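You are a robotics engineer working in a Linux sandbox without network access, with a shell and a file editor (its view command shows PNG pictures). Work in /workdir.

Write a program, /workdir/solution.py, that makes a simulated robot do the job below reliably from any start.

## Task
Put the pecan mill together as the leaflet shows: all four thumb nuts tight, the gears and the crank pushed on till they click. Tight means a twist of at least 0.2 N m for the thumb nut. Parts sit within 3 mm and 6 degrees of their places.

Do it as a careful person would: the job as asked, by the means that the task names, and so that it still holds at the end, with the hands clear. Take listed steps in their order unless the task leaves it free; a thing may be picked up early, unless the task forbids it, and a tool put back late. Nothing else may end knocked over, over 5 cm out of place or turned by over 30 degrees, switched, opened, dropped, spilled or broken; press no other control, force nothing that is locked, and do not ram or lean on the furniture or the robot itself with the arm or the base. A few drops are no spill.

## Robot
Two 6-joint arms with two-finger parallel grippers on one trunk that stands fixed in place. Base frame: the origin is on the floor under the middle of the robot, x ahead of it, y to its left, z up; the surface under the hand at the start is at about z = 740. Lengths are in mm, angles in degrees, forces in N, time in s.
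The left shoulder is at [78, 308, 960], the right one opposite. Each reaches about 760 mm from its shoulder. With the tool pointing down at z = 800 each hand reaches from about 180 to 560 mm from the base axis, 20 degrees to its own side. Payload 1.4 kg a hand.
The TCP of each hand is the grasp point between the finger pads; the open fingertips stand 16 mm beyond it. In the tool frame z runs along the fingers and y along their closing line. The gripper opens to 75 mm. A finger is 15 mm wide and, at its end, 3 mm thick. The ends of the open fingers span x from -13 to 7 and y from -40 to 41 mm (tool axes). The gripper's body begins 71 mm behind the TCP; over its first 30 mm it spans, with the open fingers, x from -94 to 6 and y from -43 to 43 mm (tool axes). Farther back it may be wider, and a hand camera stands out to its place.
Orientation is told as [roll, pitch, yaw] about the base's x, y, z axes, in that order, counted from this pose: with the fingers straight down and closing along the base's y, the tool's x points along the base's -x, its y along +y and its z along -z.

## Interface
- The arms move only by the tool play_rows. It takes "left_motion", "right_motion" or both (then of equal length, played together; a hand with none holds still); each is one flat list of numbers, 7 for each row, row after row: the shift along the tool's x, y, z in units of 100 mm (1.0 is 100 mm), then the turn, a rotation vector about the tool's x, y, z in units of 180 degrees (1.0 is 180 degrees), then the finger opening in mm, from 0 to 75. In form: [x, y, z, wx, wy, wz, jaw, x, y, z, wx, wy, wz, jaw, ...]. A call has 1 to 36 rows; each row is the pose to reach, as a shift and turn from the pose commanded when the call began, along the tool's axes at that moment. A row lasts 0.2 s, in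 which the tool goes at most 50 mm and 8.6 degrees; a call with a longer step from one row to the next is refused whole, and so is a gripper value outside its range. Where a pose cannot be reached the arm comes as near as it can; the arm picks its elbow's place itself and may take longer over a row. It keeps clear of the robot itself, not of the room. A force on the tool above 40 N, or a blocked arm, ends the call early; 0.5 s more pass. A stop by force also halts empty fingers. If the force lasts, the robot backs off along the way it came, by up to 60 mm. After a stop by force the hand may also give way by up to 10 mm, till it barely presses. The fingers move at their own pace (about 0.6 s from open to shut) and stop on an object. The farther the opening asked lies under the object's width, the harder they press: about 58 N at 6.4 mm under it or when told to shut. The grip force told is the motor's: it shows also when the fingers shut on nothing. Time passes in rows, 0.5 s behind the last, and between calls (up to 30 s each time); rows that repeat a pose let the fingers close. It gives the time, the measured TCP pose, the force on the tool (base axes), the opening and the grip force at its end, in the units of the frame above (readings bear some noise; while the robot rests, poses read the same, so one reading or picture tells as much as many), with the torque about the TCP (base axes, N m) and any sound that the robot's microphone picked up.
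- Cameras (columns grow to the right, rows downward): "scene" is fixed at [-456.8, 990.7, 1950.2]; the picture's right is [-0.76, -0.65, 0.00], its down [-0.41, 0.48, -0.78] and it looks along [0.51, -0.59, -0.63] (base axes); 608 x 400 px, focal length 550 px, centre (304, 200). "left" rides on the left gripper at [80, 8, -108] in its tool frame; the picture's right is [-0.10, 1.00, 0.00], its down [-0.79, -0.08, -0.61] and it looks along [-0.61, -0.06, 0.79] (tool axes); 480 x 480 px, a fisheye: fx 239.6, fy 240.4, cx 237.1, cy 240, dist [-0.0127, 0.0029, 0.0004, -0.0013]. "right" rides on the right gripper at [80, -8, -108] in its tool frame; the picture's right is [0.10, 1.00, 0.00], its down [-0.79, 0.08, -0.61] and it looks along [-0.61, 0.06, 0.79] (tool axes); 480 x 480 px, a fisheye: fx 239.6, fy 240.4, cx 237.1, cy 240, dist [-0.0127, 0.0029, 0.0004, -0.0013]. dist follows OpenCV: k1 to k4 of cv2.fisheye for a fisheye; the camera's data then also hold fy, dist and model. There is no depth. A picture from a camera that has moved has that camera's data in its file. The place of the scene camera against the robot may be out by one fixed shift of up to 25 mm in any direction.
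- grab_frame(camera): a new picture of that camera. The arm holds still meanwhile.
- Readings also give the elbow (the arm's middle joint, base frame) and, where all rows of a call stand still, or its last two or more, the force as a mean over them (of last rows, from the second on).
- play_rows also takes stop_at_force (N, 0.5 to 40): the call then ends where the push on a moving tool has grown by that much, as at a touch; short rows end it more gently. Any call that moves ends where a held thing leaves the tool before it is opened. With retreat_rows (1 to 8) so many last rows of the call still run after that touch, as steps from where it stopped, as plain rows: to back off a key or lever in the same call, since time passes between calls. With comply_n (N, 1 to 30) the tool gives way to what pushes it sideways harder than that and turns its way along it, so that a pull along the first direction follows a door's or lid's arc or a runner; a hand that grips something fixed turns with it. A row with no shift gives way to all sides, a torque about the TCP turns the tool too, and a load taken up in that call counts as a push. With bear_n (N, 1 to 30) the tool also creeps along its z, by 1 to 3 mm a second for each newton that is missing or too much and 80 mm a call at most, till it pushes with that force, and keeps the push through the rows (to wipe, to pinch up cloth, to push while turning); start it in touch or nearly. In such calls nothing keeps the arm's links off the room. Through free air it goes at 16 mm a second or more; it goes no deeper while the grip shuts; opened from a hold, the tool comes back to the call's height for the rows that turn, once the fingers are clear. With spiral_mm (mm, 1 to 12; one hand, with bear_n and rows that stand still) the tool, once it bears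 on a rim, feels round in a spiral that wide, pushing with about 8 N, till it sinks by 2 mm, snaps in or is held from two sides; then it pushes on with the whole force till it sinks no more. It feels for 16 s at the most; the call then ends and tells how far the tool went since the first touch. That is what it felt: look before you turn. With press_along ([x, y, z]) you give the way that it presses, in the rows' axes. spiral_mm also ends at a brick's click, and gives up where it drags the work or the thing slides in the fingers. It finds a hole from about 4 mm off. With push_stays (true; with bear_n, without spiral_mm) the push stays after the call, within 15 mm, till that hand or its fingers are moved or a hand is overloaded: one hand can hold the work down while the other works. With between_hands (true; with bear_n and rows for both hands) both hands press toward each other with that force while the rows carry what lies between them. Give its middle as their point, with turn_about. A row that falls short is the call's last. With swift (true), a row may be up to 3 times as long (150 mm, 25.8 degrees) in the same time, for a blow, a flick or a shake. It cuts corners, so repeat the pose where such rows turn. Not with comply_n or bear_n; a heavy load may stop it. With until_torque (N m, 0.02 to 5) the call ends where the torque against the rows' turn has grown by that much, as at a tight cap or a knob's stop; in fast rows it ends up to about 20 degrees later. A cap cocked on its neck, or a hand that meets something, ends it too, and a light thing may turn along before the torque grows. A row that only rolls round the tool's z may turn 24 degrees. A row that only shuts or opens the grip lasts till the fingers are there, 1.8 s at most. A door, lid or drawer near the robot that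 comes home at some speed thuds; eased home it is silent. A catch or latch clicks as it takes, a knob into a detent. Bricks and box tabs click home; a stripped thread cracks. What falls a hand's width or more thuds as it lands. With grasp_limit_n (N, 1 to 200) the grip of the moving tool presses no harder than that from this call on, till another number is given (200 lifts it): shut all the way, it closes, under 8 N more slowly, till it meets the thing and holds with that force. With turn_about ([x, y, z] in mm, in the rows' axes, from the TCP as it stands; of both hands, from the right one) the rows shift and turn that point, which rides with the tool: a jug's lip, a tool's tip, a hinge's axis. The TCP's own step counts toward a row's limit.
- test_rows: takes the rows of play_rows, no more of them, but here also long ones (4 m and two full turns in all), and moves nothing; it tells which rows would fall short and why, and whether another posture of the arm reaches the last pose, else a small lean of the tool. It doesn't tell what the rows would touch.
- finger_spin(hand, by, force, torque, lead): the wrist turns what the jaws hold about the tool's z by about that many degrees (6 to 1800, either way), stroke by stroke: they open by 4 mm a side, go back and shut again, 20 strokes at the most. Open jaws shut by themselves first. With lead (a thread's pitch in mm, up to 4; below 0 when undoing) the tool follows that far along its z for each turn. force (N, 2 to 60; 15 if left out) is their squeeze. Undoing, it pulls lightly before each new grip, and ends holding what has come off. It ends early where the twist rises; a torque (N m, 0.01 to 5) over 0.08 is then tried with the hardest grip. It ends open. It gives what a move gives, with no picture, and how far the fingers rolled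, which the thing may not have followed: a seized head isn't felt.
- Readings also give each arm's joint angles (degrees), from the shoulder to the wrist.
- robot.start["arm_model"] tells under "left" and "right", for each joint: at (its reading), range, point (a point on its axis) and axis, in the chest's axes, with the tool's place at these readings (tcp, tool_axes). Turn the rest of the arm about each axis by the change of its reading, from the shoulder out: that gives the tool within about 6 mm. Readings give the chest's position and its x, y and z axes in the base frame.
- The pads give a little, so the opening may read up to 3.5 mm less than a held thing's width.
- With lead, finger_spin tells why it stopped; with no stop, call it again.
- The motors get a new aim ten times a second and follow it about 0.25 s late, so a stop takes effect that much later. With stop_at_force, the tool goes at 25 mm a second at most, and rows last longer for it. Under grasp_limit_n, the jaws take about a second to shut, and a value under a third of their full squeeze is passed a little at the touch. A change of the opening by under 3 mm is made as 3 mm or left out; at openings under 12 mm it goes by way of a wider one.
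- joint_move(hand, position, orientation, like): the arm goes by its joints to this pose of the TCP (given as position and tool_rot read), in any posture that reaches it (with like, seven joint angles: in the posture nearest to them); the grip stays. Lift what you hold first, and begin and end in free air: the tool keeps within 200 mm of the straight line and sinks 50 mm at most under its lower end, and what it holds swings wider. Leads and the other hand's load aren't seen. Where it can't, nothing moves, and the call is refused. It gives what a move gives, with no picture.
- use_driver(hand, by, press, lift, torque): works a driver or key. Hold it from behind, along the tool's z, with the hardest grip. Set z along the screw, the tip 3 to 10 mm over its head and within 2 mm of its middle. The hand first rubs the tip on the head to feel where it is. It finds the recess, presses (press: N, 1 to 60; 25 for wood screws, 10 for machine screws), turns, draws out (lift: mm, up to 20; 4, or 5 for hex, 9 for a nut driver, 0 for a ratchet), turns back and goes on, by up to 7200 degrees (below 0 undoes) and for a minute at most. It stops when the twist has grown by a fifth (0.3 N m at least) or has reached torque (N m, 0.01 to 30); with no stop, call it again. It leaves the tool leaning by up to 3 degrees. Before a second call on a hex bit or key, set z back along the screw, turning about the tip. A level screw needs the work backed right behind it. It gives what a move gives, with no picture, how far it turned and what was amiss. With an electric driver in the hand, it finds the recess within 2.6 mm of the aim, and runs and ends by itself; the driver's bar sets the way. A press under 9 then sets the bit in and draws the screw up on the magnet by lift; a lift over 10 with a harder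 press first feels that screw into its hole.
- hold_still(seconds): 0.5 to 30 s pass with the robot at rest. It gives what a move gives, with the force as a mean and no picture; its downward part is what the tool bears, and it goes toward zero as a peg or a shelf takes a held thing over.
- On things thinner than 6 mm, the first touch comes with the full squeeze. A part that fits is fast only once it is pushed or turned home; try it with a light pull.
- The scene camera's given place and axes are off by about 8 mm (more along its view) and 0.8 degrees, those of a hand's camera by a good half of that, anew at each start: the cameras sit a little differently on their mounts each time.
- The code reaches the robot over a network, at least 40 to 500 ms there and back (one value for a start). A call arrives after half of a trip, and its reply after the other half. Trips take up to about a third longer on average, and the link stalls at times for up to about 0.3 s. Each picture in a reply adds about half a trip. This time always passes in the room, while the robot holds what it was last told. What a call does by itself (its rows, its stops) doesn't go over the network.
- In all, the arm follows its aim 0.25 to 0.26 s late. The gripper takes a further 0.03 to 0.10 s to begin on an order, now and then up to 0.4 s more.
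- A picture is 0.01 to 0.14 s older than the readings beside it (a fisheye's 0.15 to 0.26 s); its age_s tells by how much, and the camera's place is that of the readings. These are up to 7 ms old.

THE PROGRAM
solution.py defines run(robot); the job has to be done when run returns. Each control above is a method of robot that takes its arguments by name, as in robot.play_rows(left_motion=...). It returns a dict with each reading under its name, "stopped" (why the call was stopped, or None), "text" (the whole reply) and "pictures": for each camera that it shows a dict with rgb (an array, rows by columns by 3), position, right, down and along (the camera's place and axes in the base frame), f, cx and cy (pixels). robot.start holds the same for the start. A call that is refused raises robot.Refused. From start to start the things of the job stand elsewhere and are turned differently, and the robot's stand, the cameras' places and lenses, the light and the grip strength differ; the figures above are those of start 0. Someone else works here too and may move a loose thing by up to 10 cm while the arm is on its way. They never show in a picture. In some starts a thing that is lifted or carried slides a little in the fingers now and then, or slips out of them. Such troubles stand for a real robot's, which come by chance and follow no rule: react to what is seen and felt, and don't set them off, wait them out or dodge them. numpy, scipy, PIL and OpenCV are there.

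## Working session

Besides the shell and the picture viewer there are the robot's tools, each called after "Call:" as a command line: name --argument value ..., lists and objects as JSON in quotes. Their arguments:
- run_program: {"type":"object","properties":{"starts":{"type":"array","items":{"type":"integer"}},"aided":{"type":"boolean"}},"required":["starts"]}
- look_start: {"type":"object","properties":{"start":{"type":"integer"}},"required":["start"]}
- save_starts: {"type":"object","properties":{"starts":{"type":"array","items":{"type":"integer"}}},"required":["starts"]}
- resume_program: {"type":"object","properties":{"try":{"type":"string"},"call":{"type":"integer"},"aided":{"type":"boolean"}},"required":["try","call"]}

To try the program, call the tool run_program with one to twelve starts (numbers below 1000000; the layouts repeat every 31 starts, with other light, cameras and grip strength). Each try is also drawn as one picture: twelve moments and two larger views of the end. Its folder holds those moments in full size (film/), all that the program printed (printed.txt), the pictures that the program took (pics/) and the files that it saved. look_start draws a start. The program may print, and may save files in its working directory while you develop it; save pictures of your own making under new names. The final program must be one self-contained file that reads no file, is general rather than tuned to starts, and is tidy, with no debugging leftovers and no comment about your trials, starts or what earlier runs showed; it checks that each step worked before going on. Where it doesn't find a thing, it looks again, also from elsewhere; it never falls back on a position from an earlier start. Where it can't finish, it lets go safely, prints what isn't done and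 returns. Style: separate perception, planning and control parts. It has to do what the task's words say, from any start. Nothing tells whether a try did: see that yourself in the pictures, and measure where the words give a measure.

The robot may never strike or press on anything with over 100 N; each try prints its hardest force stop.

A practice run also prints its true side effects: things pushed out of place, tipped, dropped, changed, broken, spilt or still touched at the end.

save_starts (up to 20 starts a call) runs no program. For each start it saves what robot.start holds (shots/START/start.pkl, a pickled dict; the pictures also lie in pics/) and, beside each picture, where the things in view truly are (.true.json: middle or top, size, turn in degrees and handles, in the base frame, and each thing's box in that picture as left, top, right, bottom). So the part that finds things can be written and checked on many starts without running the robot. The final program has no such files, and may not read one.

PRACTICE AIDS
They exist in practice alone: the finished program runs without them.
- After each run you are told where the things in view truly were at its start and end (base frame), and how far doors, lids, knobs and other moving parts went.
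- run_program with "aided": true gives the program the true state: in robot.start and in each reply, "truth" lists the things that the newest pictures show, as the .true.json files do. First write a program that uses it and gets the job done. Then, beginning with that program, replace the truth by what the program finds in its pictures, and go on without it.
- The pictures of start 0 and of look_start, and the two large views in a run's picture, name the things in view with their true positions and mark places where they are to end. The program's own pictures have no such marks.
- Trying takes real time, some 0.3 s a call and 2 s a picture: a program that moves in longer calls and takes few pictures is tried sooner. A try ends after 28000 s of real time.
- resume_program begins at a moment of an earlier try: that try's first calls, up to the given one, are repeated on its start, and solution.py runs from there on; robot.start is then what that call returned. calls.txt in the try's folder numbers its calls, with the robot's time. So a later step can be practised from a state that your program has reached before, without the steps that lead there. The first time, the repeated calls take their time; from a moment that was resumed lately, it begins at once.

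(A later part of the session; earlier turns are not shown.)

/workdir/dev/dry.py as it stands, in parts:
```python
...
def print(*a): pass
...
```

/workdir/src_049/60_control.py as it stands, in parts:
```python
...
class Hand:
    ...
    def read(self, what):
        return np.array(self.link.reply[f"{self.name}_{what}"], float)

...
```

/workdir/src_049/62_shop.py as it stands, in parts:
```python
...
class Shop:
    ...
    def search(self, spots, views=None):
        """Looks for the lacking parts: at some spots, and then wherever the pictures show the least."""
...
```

View /workdir/v/t1.jpg

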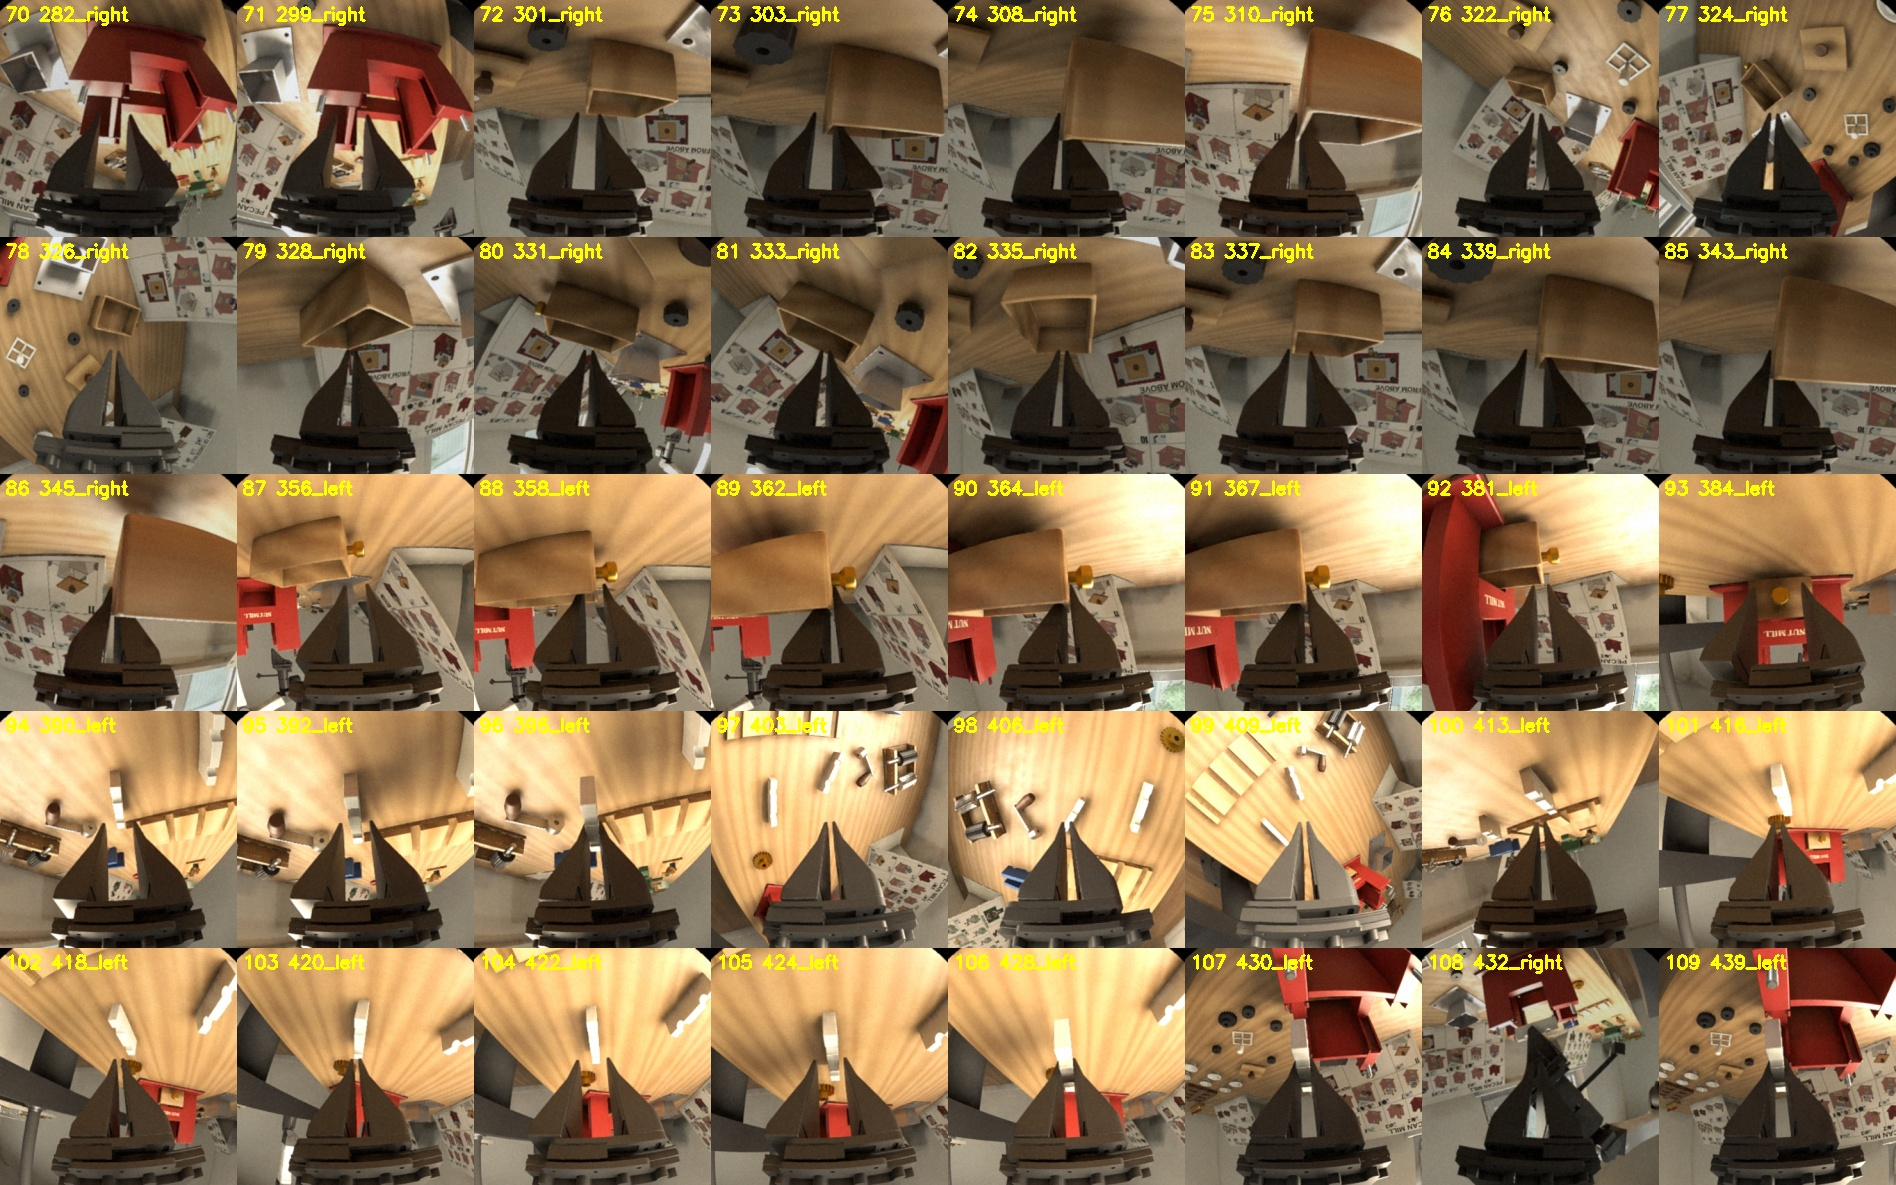

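```bash
cd /workdir; ls runs/049_start221/pics | grep png | tr '\n' ' ' | cut -c1-4000; echo; wc -l runs/049_start221/calls.txt;  ls runs/049_start218/pics | grep png | tr '\n' ' ' | cut -c1-4000; cat src/54_millplan.py
```

```text
000_left.png 000_right.png 000_scene.png 004_left.png 007_right.png 010_left.png 013_left.png 017_left.png 020_left.png 023_left.png 025_left.png 029_right.png 032_right.png 036_right.png 039_right.png 042_right.png 044_right.png 049_left.png 052_left.png 056_left.png 059_left.png 063_right.png 065_right.png 068_right.png 072_right.png 075_right.png 077_right.png 081_right.png 084_right.png 093_left.png 096_left.png 1023_left.png 1028_left.png 102_left.png 1033_left.png 105_left.png 1064_right.png 1066_right.png 1070_right.png 1075_right.png 1077_right.png 1082_right.png 1100_right.png 1102_right.png 1107_right.png 114_right.png 1157_left.png 1159_left.png 1167_left.png 1172_left.png 1175_left.png 1180_left.png 1194_right.png 1209_left.png 1213_right.png 1215_right.png 1220_right.png 1226_right.png 1228_right.png 1239_left.png 1241_left.png 1248_left.png 1252_left.png 1256_left.png 1261_left.png 1276_right.png 1293_left.png 1296_right.png 1298_right.png 1304_right.png 1306_right.png 1317_left.png 1319_left.png 1327_left.png 1330_left.png 1335_left.png 1348_right.png 1368_left.png 1371_right.png 1373_right.png 1377_right.png 1379_right.png 1383_right.png 1395_right.png 1397_right.png 1399_right.png 1405_right.png 1408_right.png 1413_right.png 1421_right.png 144_right.png 148_left.png 150_left.png 158_left.png 160_left.png 168_left.png 170_left.png 174_left.png 177_left.png 180_left.png 193_left.png 196_left.png 201_left.png 203_left.png 206_left.png 209_left.png 211_left.png 213_left.png 215_left.png 219_left.png 221_left.png 224_right.png 228_left.png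 246_left.png 250_right.png 252_right.png 256_right.png 258_right.png 260_left.png 267_right.png 286_right.png 289_left.png 291_left.png 295_left.png 297_left.png 300_right.png 302_right.png 312_right.png 314_right.png 317_left.png 322_right.png 333_right.png 337_left.png 339_left.png 343_left.png 345_left.png 347_right.png 349_right.png 362_right.png 364_right.png 366_left.png 373_right.png 386_right.png 389_left.png 391_left.png 398_left.png 400_left.png 403_left.png 414_left.png 416_left.png 418_left.png 423_left.png 425_left.png 427_right.png 433_left.png 445_left.png 448_right.png 450_right.png 454_right.png 457_right.png 462_right.png 472_right.png 474_right.png 476_right.png 483_right.png 490_right.png 492_right.png 494_right.png 509_right.png 511_right.png 516_right.png 570_right.png 572_right.png 577_right.png 581_right.png 584_right.png 587_right.png 601_right.png 603_right.png 605_right.png 650_right.png 652_right.png 656_right.png 664_right.png 666_right.png 671_right.png 686_right.png 689_left.png 693_left.png 807_left.png 810_left.png 815_left.png 831_left.png 836_left.png 839_left.png 855_left.png 858_left.png 861_left.png 897_left.png 901_left.png 904_left.png 960_left.png 963_left.png 968_left.png 

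1347 runs/049_start221/calls.txt
000_left.png 000_right.png 000_scene.png 003_left.png 007_right.png 009_left.png 012_left.png 016_left.png 019_left.png 022_left.png 024_left.png 028_right.png 031_right.png 035_right.png 038_right.png 041_right.png 043_right.png 048_left.png 050_left.png 053_left.png 055_left.png 060_right.png 062_right.png 065_right.png 067_right.png 070_right.png 072_right.png 076_right.png 080_right.png 090_left.png 092_left.png 096_left.png 099_left.png 1008_left.png 1011_left.png 1016_left.png 1071_left.png 1074_left.png 1079_left.png 107_left.png 109_left.png 1134_left.png 1137_left.png 1142_left.png 114_left.png 1164_right.png 1166_right.png 1171_right.png 1177_right.png 1180_right.png 1182_right.png 1195_left.png 119_left.png 1213_right.png 1217_right.png 1219_right.png 121_left.png 1223_right.png 1231_right.png 1235_right.png 1238_right.png 1253_left.png 1270_right.png 1273_right.png 1275_right.png 1279_right.png 1281_right.png 1288_right.png 1290_right.png 1294_right.png 1296_right.png 1301_right.png 1314_left.png 131_right.png 1332_right.png 1335_left.png 1337_left.png 1347_left.png 1349_left.png 1361_right.png 1363_right.png 1367_right.png 1369_right.png 1378_left.png 1380_left.png 1390_left.png 1392_left.png 1400_left.png 1402_left.png 1406_left.png 1419_left.png 1422_right.png 1424_right.png 1428_right.png 1430_right.png 1435_right.png 1444_right.png 175_right.png 179_left.png 196_left.png 200_right.png 202_right.png 206_right.png 208_right.png 210_right.png 224_right.png 227_right.png 233_left.png 235_left.png 240_left.png 242_left.png 244_right.png 247_left.png 262_left.png 264_left.png 267_left.png 271_left.png 273_left.png 275_right.png 278_left.png 294_left.png 296_left.png 299_left.png 303_left.png 305_left.png 307_right.png 309_right.png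 322_right.png 324_right.png 326_left.png 328_left.png 337_left.png 339_left.png 341_right.png 348_left.png 359_left.png 361_left.png 363_left.png 374_left.png 376_left.png 384_left.png 387_left.png 389_right.png 391_right.png 401_right.png 403_right.png 405_left.png 407_left.png 416_left.png 418_left.png 420_right.png 426_left.png 439_left.png 441_left.png 443_left.png 447_left.png 449_left.png 452_right.png 456_left.png 467_left.png 469_left.png 471_left.png 475_left.png 478_left.png 480_right.png 482_right.png 494_right.png 496_right.png 498_right.png 510_right.png 512_right.png 514_right.png 518_right.png 520_right.png 524_right.png 536_right.png 540_left.png 542_left.png 546_left.png 550_left.png 552_left.png 554_left.png 569_left.png 571_left.png 573_left.png 618_left.png 620_left.png 627_left.png 635_left.png 638_left.png 642_left.png 664_left.png 666_left.png 668_left.png 723_right.png 725_right.png 730_right.png 734_right.png 736_right.png 741_right.png 755_right.png 758_left.png 760_left.png 813_right.png 815_right.png 822_right.png 827_right.png 829_right.png 831_right.png 845_right.png 849_left.png 854_left.png 969_left.png 972_left.png 977_left.png 
# ---------------------------------------------------------------- planning: where the mill should stand

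Shove = namedtuple("Shove", "way in_the_way kept_free")
BASE = Shape([box((-100, 100), (-76, 64), (0, FLOOR))])
LANE = Shape([box((-45, 45), (-190, -76), (0, FLOOR))])  # where the catch box is brought in
DRAG_SLACK, DRAG_HOVER = 20, 68  # by how much the fingers open beyond the frame's wall, and how far back they are clear of it
HARD_SEATS = [*WHITE_SEATS, *ROLLER_SEATS, *PRESS_SEATS, BOX_PUSH, BOX_START, *BLUE_SEATS, *NUT_SEATS]


def first_seat(kind):
    return BOX_START if kind is BOX else next(seat for seat in LEAFLET if seat.kind is kind)


def within_reach(arms, mill, limit, done):
    """True if the hands get at all seats but those that are done, with some room to spare before the chest."""
    def obstacles(seat):
        return [(ROBOT, shift(x=10))] + before(seat, mill)[1:]

    done = [*done, BOX_START, BOX_PUSH] if BOX_SEAT in done else done
    return (all(seat_costs(arms, seat, mill, obstacles(seat))[:, seat.kind.handy | (seat.kind is CRANK)].min()
                - grip_costs(seat.kind)[seat.serving].min() < limit for seat in HARD_SEATS if seat not in done)
            and all(plan_sweep(arms, seat, mill, obstacles(seat)).arm for seat in NUT_SEATS if PRESS_SEATS[0] not in done))


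def stranded(arms, bench, mill, parts, margin=12.0):
    """Those of some loose parts that the mill, standing at a place or a margin nearer, will keep the hands from in their turn."""
    def kept_from(part):
        last = [first_seat(part.kind), *[seat for seat in LEAFLET if seat.kind is part.kind is not BOX]][-1]
        nearer = shift(*margin * unit((part.place - mill)[:3, 3] * (1, 1, 0))) @ mill
        clutter = bench.clutter if any_picks(arms, part, [(ROBOT, np.eye(4))] + bench.cradles + bench.clutter) else []
        return not any_picks(arms, part, before(last, nearer) + bench.cradles + clutter)

    return [part for part in parts if gap(part.place, mill)[0] < 300 and kept_from(part)]


def hemmed_in(arms, bench, margin=0.0):
    """The loose parts that the hands would reach, but for the mill."""
    return [part for part in stranded(arms, bench, bench.mill, bench.loose, margin)
            if any_picks(arms, part, [(ROBOT, np.eye(4))] + bench.cradles)]


def plan_aside(arms, bench, holds, mill, kept_free, least=1.0):
    """Where to lay a part that must not stay where it is, with the mill to stand at a place."""
    part = holds[0].part
    seat = first_seat(part.kind)
    onward = np.minimum(seat_costs(arms, seat, mill, before(seat, mill)), np.where(part.kind.handy, 6, np.inf))
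    room = bench.room([part], kept_free)
    for clutter in (bench.clutter, []):
        obstacles = bench.obstacles(part) + before(seat, mill)[1:] + clutter
        put = plan_rest(arms, holds, onward, room, (part.place[:2, 3] + (380, 0)) / 2, obstacles, least)
        if put.hold:
            return put
    return NO_PUT


def stretch(mills):
    """By how much the mill stands too far from the shoulders, or its front too near the chest or averted, at a rough count."""
    def spans(*places):
        return np.array([[(mills @ place)[:, :2, 3] - arm_base(side)[:2] for place in places] for side in SIGNS])

    far = np.linalg.norm(spans(*[seat.place for seat in WHITE_SEATS + ROLLER_SEATS]), axis=-1).min(axis=0).max(axis=0)
    studs, front = spans(*[seat.place for seat in NUT_SEATS]), spans(shift(y=-300))[:, 0]
    behind = np.sum(unit(studs) * mills[:, :2, 0], axis=-1) * np.sign(STUDS)[:, :1]
    nuts = (np.linalg.norm(studs, axis=-1) - np.interp(behind, (-0.5, 0, 0.5), (600, 545, 475))).min(axis=0).max(axis=0)
    facing = np.sum(unit(front) * mills[:, :2, 1], axis=-1).max(axis=0)
    return np.max([far - 525, nuts, 4 * (138 - front[0, :, 0]), -900 * (facing + 0.5), 4 * (350 - mills[:, 0, 3])], axis=0)


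def flat_ways(start, goal):
    """Ways over the bench between two places: shifting and turning at once, or one after the other."""
    step, angle = goal[:3, 3] - start[:3, 3], wrap(yaw_of(goal) - yaw_of(start))
    shares = np.linspace(0, 1, int(np.linalg.norm(step) / 20 + abs(angle) / 10) + 2)
    late, early = np.clip(2 * shares - 1, 0, 1), np.clip(2 * shares, 0, 1)
    for shifts, turns in ((shares, shares), (early, late), (late, early)):
        way = np.tile(start, (len(shares), 1, 1))
        way[:, :3, 3] += shifts[:, None] * step
        way[:, :3, :3] = Rotation.from_rotvec(np.radians(angle * turns)[:, None] * Z).as_matrix() @ start[:3, :3]
        yield way


def flat_distance(shape, places, points):
    """For each place of an oblong shape, the distance of points on the bench from it."""
    local = (points - places[:, None, :2, 3]) @ places[:, :2, :2]
    return np.maximum(shape.corners[:, :2].min(0) - local, local - shape.corners[:, :2].max(0)).max(axis=-1)


def shoves(bench, goals, covered):
    """For each goal of the mill that nothing fixed bars, the cheapest way there with the parts that lie in it."""
    barred = np.any([footprint(cradle) for cradle in bench.cradles] + [covered], axis=0)
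    brink = distance_transform_edt(~bench.top) > 24 / CELL
    rims = [cells & ~cv2.erode(np.uint8(cells), np.ones((3, 3))).astype(bool) for cells in (barred, brink)]
    groups = [CELLS[rim][::2] for rim in rims] + [apply(part.place, part.kind.balls[::8, :3])[:, :2] for part in bench.loose]
    points, owner = np.vstack(groups), np.repeat(np.arange(len(groups)), [len(group) for group in groups])
    near = np.linalg.norm(points - bench.mill[:2, 3], axis=1) < 480
    points, owner = points[near], owner[near]
    needed = np.minimum(12, flat_distance(BASE, bench.mill[None], points)[0] - 2)
    in_lane = ~np.isin(owner, [1] + [2 + k for k, part in enumerate(bench.loose) if part.kind is BOX])
    for index, goal in enumerate(goals):
        lane = set(owner[in_lane & (flat_distance(LANE, goal[None], points)[0] < np.where(owner, 6, -6))])
        options = []
        for way in flat_ways(bench.mill, goal) if 0 not in lane else ():
            hit = lane | set(owner[flat_distance(BASE, way, points).min(axis=0) < needed])
            if not hit & ({0, 1} | {2 + k for k, part in enumerate(bench.loose) if part in bench.fixed}):
                options.append((index, way, [bench.loose[k - 2] for k in hit]))
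        if options:
            yield min(options, key=lambda option: len(option[2]))


def coverings(covered):
    """The cells that do not look bare: all of them, those in large patches, which cannot be mere glare, and none."""
    _, labels, patches, _ = cv2.connectedComponentsWithStats(np.uint8(covered))
    return covered, covered & (patches[labels, cv2.CC_STAT_AREA] * CELL ** 2 > 2000), covered & False


def shove_along(way, in_the_way):
    swept = [footprint((BASE, a), (BASE, b)) for a, b in zip(way, way[1:])] + [footprint((LANE, way[-1]))]
    return Shove(way, in_the_way, np.any(swept, axis=0))


def plan_shove(arms, bench, goal, drags):
    """A way for the mill to where the hands reach all its seats; it may also stay. After some drags to a goal, near it will do."""
    if goal is not None:
        far, wide = gap(bench.mill, goal)
        limit = 2.4 + 1.1 * drags if far > 6 or wide > 3 else 8
        there = far < 14 + 2 * drags and wide < 6 and within_reach(arms, bench.mill, limit, bench.seated)
        for covered in coverings(bench.covered):
            for _, way, in_the_way in shoves(bench, np.array([bench.mill, goal][not there:]), covered):
                return shove_along(way, in_the_way)
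    goals = np.array([bench.mill] + [flat_pose(x, y, yaw, TABLE) for x in range(360, 500, 15) for y in range(-250, 270, 25)
                                     for yaw in range(-225, 50, 15)])
    far, wide = gap(bench.mill, goals)
    costs = (far + wide > 0) + far / 150 + wide / 60 + np.maximum(stretch(goals) + 20, 0) / 20
    costs += sum(5 * (np.add(*gap(place, goals) * np.array([[1], [2]])) < 60) for place in bench.shunned)
    order = np.argsort(np.where(stretch(goals) < 20, costs, np.inf))[:1300]
    every, large, none = coverings(bench.covered)
    awkward = hemmed_in(arms, bench, 12.0) + [part for part in bench.loose if part.kind in ROLLERS]
    for covered, limit, wary in ((every, 2.4, True), (large, 2.4, True), (large, 5, True), (large, 5, False), (none, 5, False)):
        options = sorted(shoves(bench, goals[order], covered), key=lambda option: costs[order[option[0]]] + 0.8 * len(option[2]))
        options = (option for option in options[:100] if not (wary and stranded(arms, bench, option[1][-1], awkward)))
        for _, way, in_the_way in islice(options, 20):
            if (within_reach(arms, way[-1], limit, bench.seated)
                    and (np.allclose(way[0], way[-1]) or plan_drag(arms, bench, way[:2], [], in_the_way)[0])):
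                return shove_along(way, in_the_way)
    return None


def plan_drag(arms, bench, way, clutter, without=()):
    """The arm and the grip that take the mill the farthest along a way, and how many of its places that covers."""
    best, obstacles = (np.inf, None, None, 0), [(ROBOT, np.eye(4))] + bench.things(*bench.seated, *without)[1:] + clutter
    tools = np.array([grip.tool for grip in MILL.grips])
    tipping = max(abs(unit((inv(a) @ b)[:3, 3])[1]) for a, b in zip(way, way[1:])) * (tools[:, 2, 3] - 112) / 8
    extra = grip_costs(MILL) + tipping + repeat_costs(bench.tried[MILL], tools)
    for arm in arms:
        costs = strain(arm, backed(way[0] @ tools, (0, 20, 45, DRAG_HOVER)), 30, bench.obstacles(*without) + clutter)
        for count in range(2, len(way) + 1):
            step = np.concatenate([(way[count - 2] @ tools)[:, None], backed(way[count - 1] @ tools, (0, 45))], axis=1)
            costs = np.maximum(costs, strain(arm, step, 30, obstacles, 4.0))
            rating = (costs + extra).min() - 10 * count / len(way)
            if rating < best[0]:
                best = rating, arm, MILL.grips[(costs + extra).argmin()], count
    return best[1:]
```

```bash
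cd /workdir; python3 - <<'EOF'
import glob,re,cv2,numpy as np
ims=[]
for run,lo,hi in (('049_start221',660,1075),('049_start218',825,1145)):
    ps=sorted(glob.glob(f'/workdir/runs/{run}/pics/*.png'),key=lambda f:int(re.match(r'\d+',f.split('/')[-1]).group()))
    for p in ps:
        k=int(re.match(r'\d+',p.split('/')[-1]).group())
        if lo<=k<=hi:
            im=cv2.resize(cv2.imread(p)[100:340,120:360],(237,)*2,interpolation=cv2.INTER_AREA)
            cv2.putText(im,run[-3:]+' '+p.split('/')[-1][:-4],(5,20),0,0.6,(0,255,255),2); ims.append(im)
c=8
while len(ims)%c: ims.append(ims[0]*0)
cv2.imwrite('/workdir/v/t.jpg',np.vstack([np.hstack(ims[k:k+c]) for k in range(0,len(ims),c)]))
EOF
grep -n "def plan_sweep" -B14 -A42 src/*.py | cut -d: -f2- | cut -c1-190 | sed 's/^src[^ ]*py-//'
```

```text
336-    """The place in its seat, in the mill's axes, that a part is brought to the most easily as it is held; or None."""

338-        return None
339-    strains = sum(seat_strains(hold.arm, [grip], seat, bench.mill, bench.obstacles(), least=least)[0] / 2
340-                  for grip, least in ((hold.meant, -0.3), (hold.grip, -2.5)))
, 2, 1] if seat.kind is CRANK else 0
342-    return seat.stops[np.argmin(strains + hanging)] if strains.min() < np.inf else None
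343-
344-
345-Sweep = namedtuple("Sweep", "rating arm tools entry")  # the hand comes down from above one of the poses
346-SWEEP_STEP, SWEEP_JAW, SWEEP_HOVER = 7.5, 34, 30
347-
348-
349:def plan_sweep(arms, seat, mill, obstacles):
350-    """The hand and its poses, in the mill's axes, for the best clockwise stroke on a nut that has come down."""
351-    best = Sweep(-np.inf, None, None, 0)
352-    turns = np.array([spin(Z, -angle) for angle in np.arange(0, 450, SWEEP_STEP)])

354-        tools = seat.place @ turns @ grip.tool

356-            strains, entries = [strain(arm, shifted(mill @ tools, np.outer(heights, Z)), SWEEP_JAW, obstacles, least)
357-                                for heights, least in (((0, 8), 2.0), ((18, SWEEP_HOVER), 0.0))]
358-            smooth, run = abs(np.diff(arm.joints(mill @ tools), axis=0, prepend=0)).max(axis=1) < 4 * SWEEP_STEP, 0

360-                run = (run * smooth[k] + 1) * np.isfinite(strains[k])
361-                length = min(run, 12)
362-                first = k + 1 - (run + length) // 2
363-                chosen = slice(first, first + length)

365-                    rating = np.log(length - 2) - 0.9 * np.arccos(-grip.tool[2, 2]) - 0.1 * strains[chosen].mean()

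367-                        best = Sweep(rating, arm, tools[chosen], entries[chosen].argmin())
368-    return best
```

View /workdir/v/t.jpg

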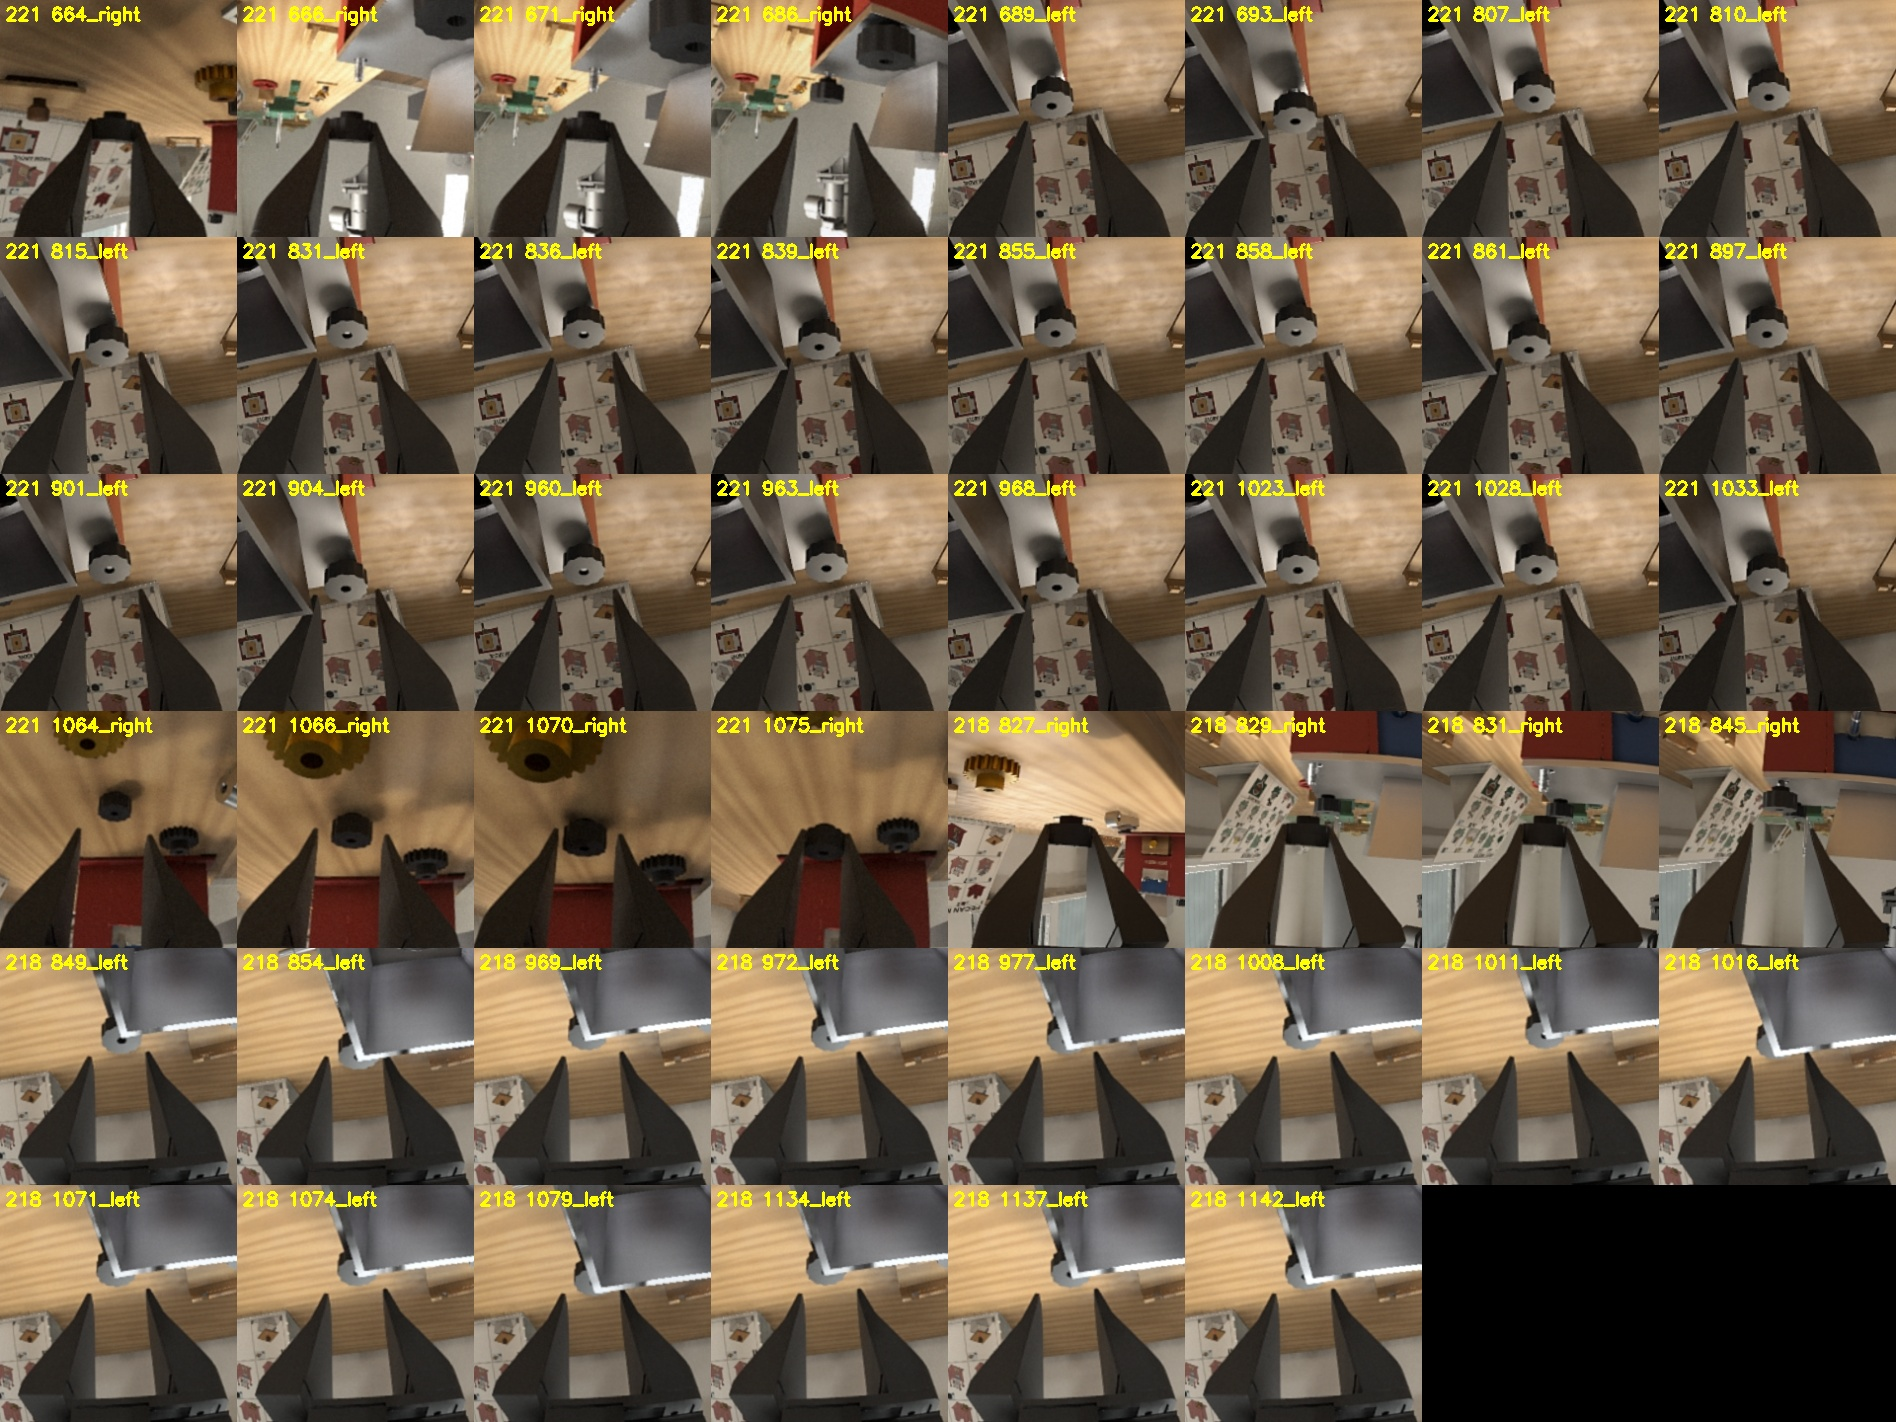

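```bash
cd /workdir; grep -c "" runs/04[3-7]_*/printed.txt | head -3; grep -l "does not come tight" runs/04[0-7]_*/printed.txt runs/03*/printed.txt; python3 - <<'EOF'
import glob,re
for f in sorted(glob.glob('/workdir/runs/04[4-7]_*/printed.txt')):
    L=open(f).read().split('\n'); blocks=[]
    for l in L:
        m=re.search(r'screw (left|right) (\d+) tilt (\d+)',l)
        if m: blocks.append([m.groups(),0,[],[]])
        elif blocks and ' stroke ' in l: blocks[-1][1]+=1; blocks[-1][3].append(l.split('stroke')[1])
        elif blocks and ' hard ' in l: blocks[-1][2].append(l.split('hard')[1])
    for b in blocks:
        if int(b[0][1])<=5 or len(b[2])>7 or any('None' in h for h in b[2]): print(f[14:26],b[0],b[1],len(b[2]),b[3][-1:],[h[:34] for h in b[2][-3:]], b[2][-1][34:] if b[2] else '')
EOF
```

```text
runs/043_start143/printed.txt:1
runs/043_start144/printed.txt:1
runs/043_start145/printed.txt:1
runs/041_start132/printed.txt
runs/038_start114/printed.txt
```

```bash
cd /workdir; ls runs/047_start200 | head -50 | tr '\n' ' '; ls runs | tr '\n' ' ' | cut -c1-3000
```

```text
calls.txt film film.png log.txt n0248_000.jpg n0250_001.jpg n0294_002.jpg n0296_003.jpg n0303_004.jpg n0346_005.jpg n0386_006.jpg n0403_007.jpg n0405_008.jpg n0426_009.jpg n0434_010.jpg n0454_011.jpg n0454_012.jpg n0470_013.jpg n0470_014.jpg n0486_015.jpg n0489_016.jpg n0514_017.jpg n0516_018.jpg n0529_019.jpg n0535_020.jpg n0535_021.jpg n0535_022.jpg n0535_023.jpg n0535_024.jpg n0535_025.jpg n0545_026.jpg n0574_027.jpg n0574_028.jpg n0584_029.jpg n0586_030.jpg n0614_031.jpg n0616_032.jpg n0631_033.jpg n0637_034.jpg n0637_035.jpg n0637_036.jpg n0637_037.jpg n0637_038.jpg n0637_039.jpg n0649_040.jpg n0678_041.jpg n0678_042.jpg n0684_043.jpg n0686_044.jpg n0707_045.jpg 002_start1 004_start14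 005_start14 006_start28 007_start28 008_start28 008_start34 009_start28 010_start28 011_start28 012_start28 013_start14 013_start28 014_start28 015_start28 016_start28 017_start28 018_start28 019_start28 020_start28 021_start28 022_start28 023_start28 024_start28 025_start28 026_start62 026_start63 027_start64 027_start65 027_start66 027_start67 027_start68 027_start69 027_start70 027_start71 027_start72 027_start73 027_start74 027_start75 028_start76 028_start77 028_start78 028_start79 028_start80 028_start81 028_start82 028_start83 028_start84 028_start85 028_start86 028_start87 029_start88 029_start89 029_start90 029_start91 029_start92 029_start93 029_start94 030_start93 031_start82 032_start82 033_start95 033_start96 033_start97 033_start98 034_start100 034_start101 034_start102 034_start103 034_start104 034_start105 034_start106 034_start95 034_start96 034_start97 034_start98 034_start99 035_start95 035_start96 036_start105 037_start100 037_start101 037_start102 037_start103 037_start104 037_start105 037_start95 037_start96 037_start97 037_start99 038_start107 038_start108 038_start109 038_start110 038_start111 038_start112 038_start113 038_start114 038_start115 038_start116 038_start117 038_start118 039_start1 039_start14 039_start28 039_start34 040_start119 040_start120 040_start121 040_start122 040_start123 040_start124 040_start125 040_start126 040_start127 040_start128 040_start129 040_start130 041_start131 041_start132 041_start133 041_start134 041_start135 041_start136 041_start137 041_start138 041_start139 041_start140 041_start141 041_start142 042_start139 043_start143 043_start144 043_start145 043_start146 043_start147 043_start148 043_start149 043_start150 043_start151 043_start152 043_start153 043_start154 044_start155 044_start156 044_start157 044_start158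 044_start159 044_start160 044_start161 044_start162 044_start163 044_start164 044_start165 044_start166 045_start167 045_start168 045_start169 045_start170 045_start171 045_start172 045_start173 045_start174 045_start175 045_start176 045_start177 045_start178 046_start179 046_start180 046_start181 046_start182 046_start183 046_start184 046_start185 046_start186 046_start187 046_start188 046_start189 046_start190 047_start191 047_start192 047_start193 047_start194 047_start195 047_start196 047_start197 047_start198 047_start199 047_start200 047_start201 047_start202 048_start203 048_start204 048_start205 048_start206 048_start207 048_start208 048_start209 048_start210 048_start211 048_start212 048_start213 048_start214 049_start215 049_start216 049_start217 049_start218 049_start219 049_start220 049_start221 049_start225 049_start228 049_start230 049_start233 049_start245 
```

```bash
cd /workdir; python3 - <<'EOF'
import glob,re,collections
C=collections.Counter()
for f in sorted(glob.glob('/workdir/runs/04[3-7]_*/log.txt')):
    L=open(f).read().split('\n'); blocks=[]
    for l in L:
        m=re.search(r'screw (left|right) (\d+) tilt (\d+)',l)
        if m: blocks.append([m.groups(),0,[],[]])
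        elif blocks and ' stroke ' in l: blocks[-1][1]+=1; blocks[-1][3].append(l.split('stroke')[1])
        elif blocks and ' hard ' in l: blocks[-1][2].append(l.split('hard')[1])
    for b in blocks:
        C[int(b[0][1]),int(b[0][2])]+=1
        if int(b[0][1])<=6 or len(b[2])>9 or any('None' in h for h in b[2]): print(f[14:26],b[0],b[1],len(b[2]),b[3][-1:],[h[:34] for h in b[2][-3:]], b[2][-1][34:] if b[2] else '')
print(sorted(C.items()))
EOF
```

```text
043_start144 ('right', '6', '40') 5 0 [' 0.4 None w 22.2'] [] 
043_start144 ('right', '6', '40') 1 0 [' 0.5 0.01 w 22.9'] [] 
043_start147 ('left', '6', '40') 58 4 [' 6.0 0.14 w 25.6'] [' 2 6.1 0.16 w 25.6 [TRUE [[-73.7 4', ' 0 6.2 0.41 w 24.1 [TRUE [[-73.7 4', ' 2 6.2 0.74 w 24.1 [TRUE [[-73.7 4'] 4.9 163.0] 159 0 [895.0 912.0]]]
043_start149 ('right', '6', '40') 59 3 [' 6.1 0.2 w 25.9'] [' 0 6.2 0.37 w 25.5 [TRUE [[73.5 44', ' 2 6.2 0.19 w 25.2 [TRUE [[73.5 44', ' 0 6.3 0.58 w 25.5 [TRUE [[73.5 44'] .9 163.0] -108 0 [895.0 912.0]]]
043_start150 ('right', '6', '40') 58 3 [' 6.0 0.2 w 26.0'] [' 0 6.1 0.23 w 25.2 [TRUE [[73.5 45', ' 2 6.1 0.34 w 24.4 [TRUE [[73.5 45', ' 0 6.2 0.56 w 25.6 [TRUE [[73.5 45'] .7 163.0] 168 0 [895.0 912.0]]]
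043_start151 ('left', '6', '40') 59 5 [' 6.1 0.15 w 25.7'] [' 0 6.3 0.41 w 24.1 [TRUE [[-73.4 4', ' 2 6.3 0.24 w 24.1 [TRUE [[-73.4 4', ' 0 6.4 0.52 w 26.1 [TRUE [[-73.4 4'] 6.1 163.0] -71 0 [895.0 912.0]]]
043_start152 ('right', '6', '40') 77 2 [' 8.0 0.06 w 24.5'] [' 0 8.1 0.39 w 24.0 [TRUE [[73.8 45', ' 2 8.1 0.32 w 24.0 [TRUE [[73.8 45'] .0 163.0] -177 0 [895.0 912.0]]]
043_start154 ('left', '6', '40') 59 3 [' 6.1 0.12 w 24.7'] [' 0 6.2 0.2 w 25.2 [TRUE [[-74.1 45', ' 2 6.2 0.21 w 25.2 [TRUE [[-74.1 4', ' 0 6.3 0.5 w 26.0 [TRUE [[-74.1 45'] .4 163.0] 65 0 [895.0 912.0]]]
044_start155 ('left', '5', '40') 79 2 [' 6.6 0.18 w 25.5'] [' 0 6.6 0.08 w 24.1 [TRUE [[-73.5 4', ' 2 6.7 0.45 w 24.1 [TRUE [[-73.5 4'] 5.6 163.0] 69 0 [895.0 912.0]]]
044_start156 ('left', '4', '20') 99 1 [' 6.2 0.16 w 26.0'] [' 0 6.2 0.57 w 24.6 [TRUE [[74.6 -4'] 3.0 163.0] -155 0 [895.0 912.0]]]
044_start158 ('right', '6', '40') 58 2 [' 6.0 0.14 w 25.7'] [' 0 6.1 0.31 w 24.6 [TRUE [[74.6 44', ' 2 6.1 0.56 w 24.6 [TRUE [[74.6 44'] .5 163.0] -92 0 [895.0 912.0]]]
044_start161 ('left', '5', '40') 75 3 [' 6.2 0.18 w 25.2'] [' 0 6.3 0.3 w 25.7 [TRUE [[-74.7 45', ' 2 6.3 0.2 w 25.4 [TRUE [[-74.7 45', ' 0 6.4 0.53 w 24.7 [TRUE [[-74.7 4'] 5.3 163.0] -90 0 [895.0 912.0]]]
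044_start162 ('left', '4', '20') 100 4 [' 6.2 0.16 w 25.9'] [' 0 6.3 0.33 w 24.3 [TRUE [[-74.0 4', ' 0 6.4 0.29 w 24.0 [TRUE [[-74.0 4', ' 0 6.4 0.35 w 24.3 [TRUE [[-74.0 4'] 5.0 163.0] 150 0 [895.0 912.0]]]
044_start162 ('left', '4', '20') 1 1 [' 5.6 0.2 w 24.6'] [' 0 5.6 0.61 w 24.6 [TRUE [[-74.0 4'] 5.0 163.0] 148 0 [895.0 912.0]]]
044_start163 ('right', '5', '40') 73 2 [' 6.1 0.15 w 25.4'] [' 0 6.1 0.37 w 26.1 [TRUE [[73.6 44', ' 2 6.2 0.49 w 25.7 [TRUE [[73.6 44'] .6 163.0] 111 0 [895.0 912.0]]]
044_start166 ('left', '5', '40') 74 3 [' 6.2 0.22 w 24.9'] [' 0 6.2 0.28 w 25.8 [TRUE [[-73.5 4', ' 2 6.2 0.26 w 25.8 [TRUE [[-73.5 4', ' 0 6.3 0.52 w 24.1 [TRUE [[-73.5 4'] 5.5 163.0] -52 0 [895.0 912.0]]]
045_start167 ('left', '4', '20') 97 2 [' 6.1 0.16 w 24.8'] [' 0 6.1 0.35 w 25.9 [TRUE [[-74.3 4', ' 0 6.1 0.43 w 25.8 [TRUE [[-74.3 4'] 3.8 163.0] -148 0 [895.0 912.0]]]
045_start168 ('right', '6', '40') 58 2 [' 6.0 0.19 w 24.6'] [' 0 6.1 0.32 w 25.2 [TRUE [[74.2 44', ' 2 6.1 0.57 w 25.2 [TRUE [[74.2 44'] .4 163.0] -167 0 [895.0 912.0]]]
045_start169 ('right', '4', '20') 99 1 [' 6.2 0.18 w 26.2'] [' 0 6.2 0.48 w 24.0 [TRUE [[73.4 45'] .1 163.0] 162 0 [895.0 912.0]]]
045_start170 ('left', '4', '20') 98 1 [' 6.1 0.12 w 26.2'] [' 0 6.2 0.42 w 24.7 [TRUE [[74.1 -4'] 2.9 163.0] 112 0 [895.0 912.0]]]
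045_start171 ('left', '5', '40') 73 2 [' 6.1 0.22 w 26.1'] [' 0 6.1 0.16 w 24.3 [TRUE [[74.2 -4', ' 2 6.2 0.49 w 24.0 [TRUE [[74.2 -4'] 3.4 163.0] -66 0 [895.0 912.0]]]
045_start172 ('left', '12', '0') 25 13 [' 5.7 0.12 w 26.0'] [' 0 6.2 0.25 w 23.9 [TRUE [[-73.7 4', ' 2 6.2 0.39 w 23.9 [TRUE [[-73.7 4', ' 4 6.3 0.6 w 23.9 [TRUE [[-73.7 45'] .9 163.0] -65 0 [895.0 912.0]]]
045_start178 ('left', '6', '40') 53 8 [' 5.5 0.12 w 25.7'] [' 2 5.8 -0.02 w 25.4 [TRUE [[-73.7 ', ' 0 5.8 -0.01 w 25.4 [TRUE [[-73.7 ', ' 2 5.9 -0.0 w 25.4 [TRUE [[-73.7 4'] 4.9 164.0] 10 0 [895.0 912.0]]]
045_start178 ('left', '6', '40') 3 5 [' 5.8 0.15 w 26.1'] [' 0 5.9 0.41 w 25.7 [TRUE [[-73.7 4', ' 2 6.0 -0.07 w 24.6 [TRUE [[-73.7 ', ' 0 6.0 0.42 w 25.7 [TRUE [[-73.7 4'] 4.9 163.0] -125 0 [895.0 912.0]]]
046_start181 ('left', '4', '20') 97 3 [' 6.1 0.21 w 25.0'] [' 0 6.1 0.05 w 24.6 [TRUE [[-74.2 4', ' 0 6.1 0.33 w 25.7 [TRUE [[-74.2 4', ' 0 6.2 0.5 w 25.4 [TRUE [[-74.2 44'] .3 163.0] -57 0 [895.0 912.0]]]
046_start183 ('left', '5', '40') 74 3 [' 6.2 0.15 w 25.4'] [' 0 6.2 0.28 w 25.7 [TRUE [[-74.3 4', ' 2 6.2 -0.02 w 24.7 [TRUE [[-74.3 ', ' 0 6.3 0.43 w 25.2 [TRUE [[-74.3 4'] 5.1 163.0] 6 0 [895.0 912.0]]]
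046_start184 ('left', '7', '40') 43 12 [' 5.4 0.14 w 24.6'] [' 0 5.8 0.01 w 24.1 [TRUE [[-73.8 4', ' 2 5.8 0.0 w 24.4 [TRUE [[-73.8 45', ' 4 5.9 0.07 w 24.1 [TRUE [[-73.8 4'] 5.8 164.0] -127 0 [895.0 912.0]]]
046_start189 ('left', '6', '40') 58 3 [' 6.0 0.16 w 25.3'] [' 0 6.1 0.23 w 25.7 [TRUE [[-74.2 4', ' 2 6.1 0.29 w 25.7 [TRUE [[-74.2 4', ' 0 6.2 0.47 w 24.2 [TRUE [[-74.2 4'] 4.8 163.0] 174 0 [895.0 912.0]]]
047_start193 ('left', '4', '20') 96 3 [' 6.0 0.15 w 25.2'] [' 0 6.0 0.06 w 24.8 [TRUE [[-15.3 2', ' 0 6.1 0.3 w 25.5 [TRUE [[-15.3 20', ' 0 6.1 0.48 w 25.5 [TRUE [[-15.3 2'] 08.3 8.0] 98 0 [740.0 757.0]]]
047_start194 ('left', '4', '20') 96 2 [' 6.0 0.14 w 24.7'] [' 0 6.0 0.36 w 26.0 [TRUE [[73.8 -4', ' 0 6.1 0.51 w 25.2 [TRUE [[73.8 -4'] 3.0 163.0] -152 0 [895.0 912.0]]]
047_start195 ('left', '4', '20') 128 2 [' 8.0 0.02 w 24.9'] [' 0 8.0 0.35 w 25.8 [TRUE [[74.4 45', ' 0 8.1 0.46 w 24.5 [TRUE [[74.4 45'] .4 163.0] 121 0 [895.0 912.0]]]
047_start195 ('left', '4', '20') 129 2 [' 8.0 0.05 w 24.7'] [' 0 8.0 0.29 w 25.8 [TRUE [[-73.0 -', ' 0 8.1 0.44 w 25.3 [TRUE [[-73.0 -'] 43.9 163.0] -90 0 [895.0 912.0]]]
047_start197 ('right', '6', '40') 57 1 [' 5.9 0.14 w 25.4'] [' 0 6.0 0.44 w 25.9 [TRUE [[75.1 44'] .6 163.0] 126 0 [895.0 912.0]]]
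047_start198 ('left', '4', '20') 104 2 [' 6.5 0.17 w 24.5'] [' 0 6.5 0.34 w 25.9 [TRUE [[-73.3 4', ' 0 6.6 0.45 w 25.2 [TRUE [[-73.3 4'] 5.1 163.0] 74 0 [895.0 912.0]]]
047_start202 ('left', '4', '20') 96 4 [' 6.0 0.12 w 26.2'] [' 0 6.1 0.33 w 23.9 [TRUE [[-74.1 4', ' 0 6.1 0.31 w 23.9 [TRUE [[-74.1 4', ' 0 6.2 0.25 w 23.9 [TRUE [[-74.1 4'] 4.5 163.0] 61 0 [895.0 912.0]]]
047_start202 ('left', '4', '20') 1 4 [' 5.6 0.16 w 24.7'] [' 0 5.6 0.35 w 23.9 [TRUE [[-74.1 4', ' 0 5.7 0.23 w 23.9 [TRUE [[-74.1 4', ' 0 5.7 0.29 w 23.9 [TRUE [[-74.1 4'] 4.5 163.0] 59 0 [895.0 912.0]]]
047_start202 ('left', '4', '20') 1 4 [' 5.6 0.21 w 24.5'] [' 0 5.6 0.23 w 23.9 [TRUE [[-74.1 4', ' 0 5.7 0.19 w 23.9 [TRUE [[-74.1 4', ' 0 5.7 0.18 w 23.9 [TRUE [[-74.1 4'] 4.5 163.0] 58 0 [895.0 912.0]]]
047_start202 ('left', '4', '20') 2 4 [' 5.6 0.21 w 24.5'] [' 0 5.7 0.23 w 23.9 [TRUE [[-74.3 4', ' 0 5.8 0.14 w 23.9 [TRUE [[-74.3 4', ' 0 5.8 0.18 w 23.9 [TRUE [[-74.3 4'] 5.4 163.0] 57 0 [895.0 912.0]]]
047_start202 ('left', '4', '20') 1 4 [' 5.6 0.16 w 24.5'] [' 0 5.6 0.21 w 23.9 [TRUE [[-201.7 ', ' 0 5.7 0.2 w 23.9 [TRUE [[-201.7 2', ' 0 5.7 0.21 w 23.9 [TRUE [[-201.7 '] 234.9 8.0] 168 0 [740.0 757.0]]]
047_start202 ('left', '4', '20') 1 4 [' 5.6 0.14 w 24.3'] [' 0 5.6 0.23 w 23.9 [TRUE [[-201.7 ', ' 0 5.7 0.17 w 24.1 [TRUE [[-200.7 ', ' 0 5.7 0.09 w 24.1 [TRUE [[-200.7 '] 235.2 8.0] 168 0 [740.0 757.0]]]
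047_start202 ('left', '4', '20') 4 4 [' 5.8 0.13 w 24.5'] [' 0 5.8 0.04 w 24.3 [TRUE [[-223.8 ', ' 0 5.9 0.16 w 24.1 [TRUE [[-223.8 ', ' 0 5.9 0.53 w 25.6 [TRUE [[-223.8 '] 120.3 8.0] 123 0 [740.0 757.0]]]
[((4, 20), 19), ((5, 40), 6), ((6, 40), 14), ((7, 40), 7), ((8, 0), 2), ((8, 10), 1), ((8, 40), 3), ((9, 0), 2), ((9, 10), 39), ((10, 0), 1), ((10, 10), 1), ((10, 40), 3), ((11, 0), 13), ((11, 10), 5), ((11, 30), 3), ((11, 40), 3), ((12, 0), 24), ((12, 10), 2), ((12, 30), 72), ((12, 40), 3)]
```

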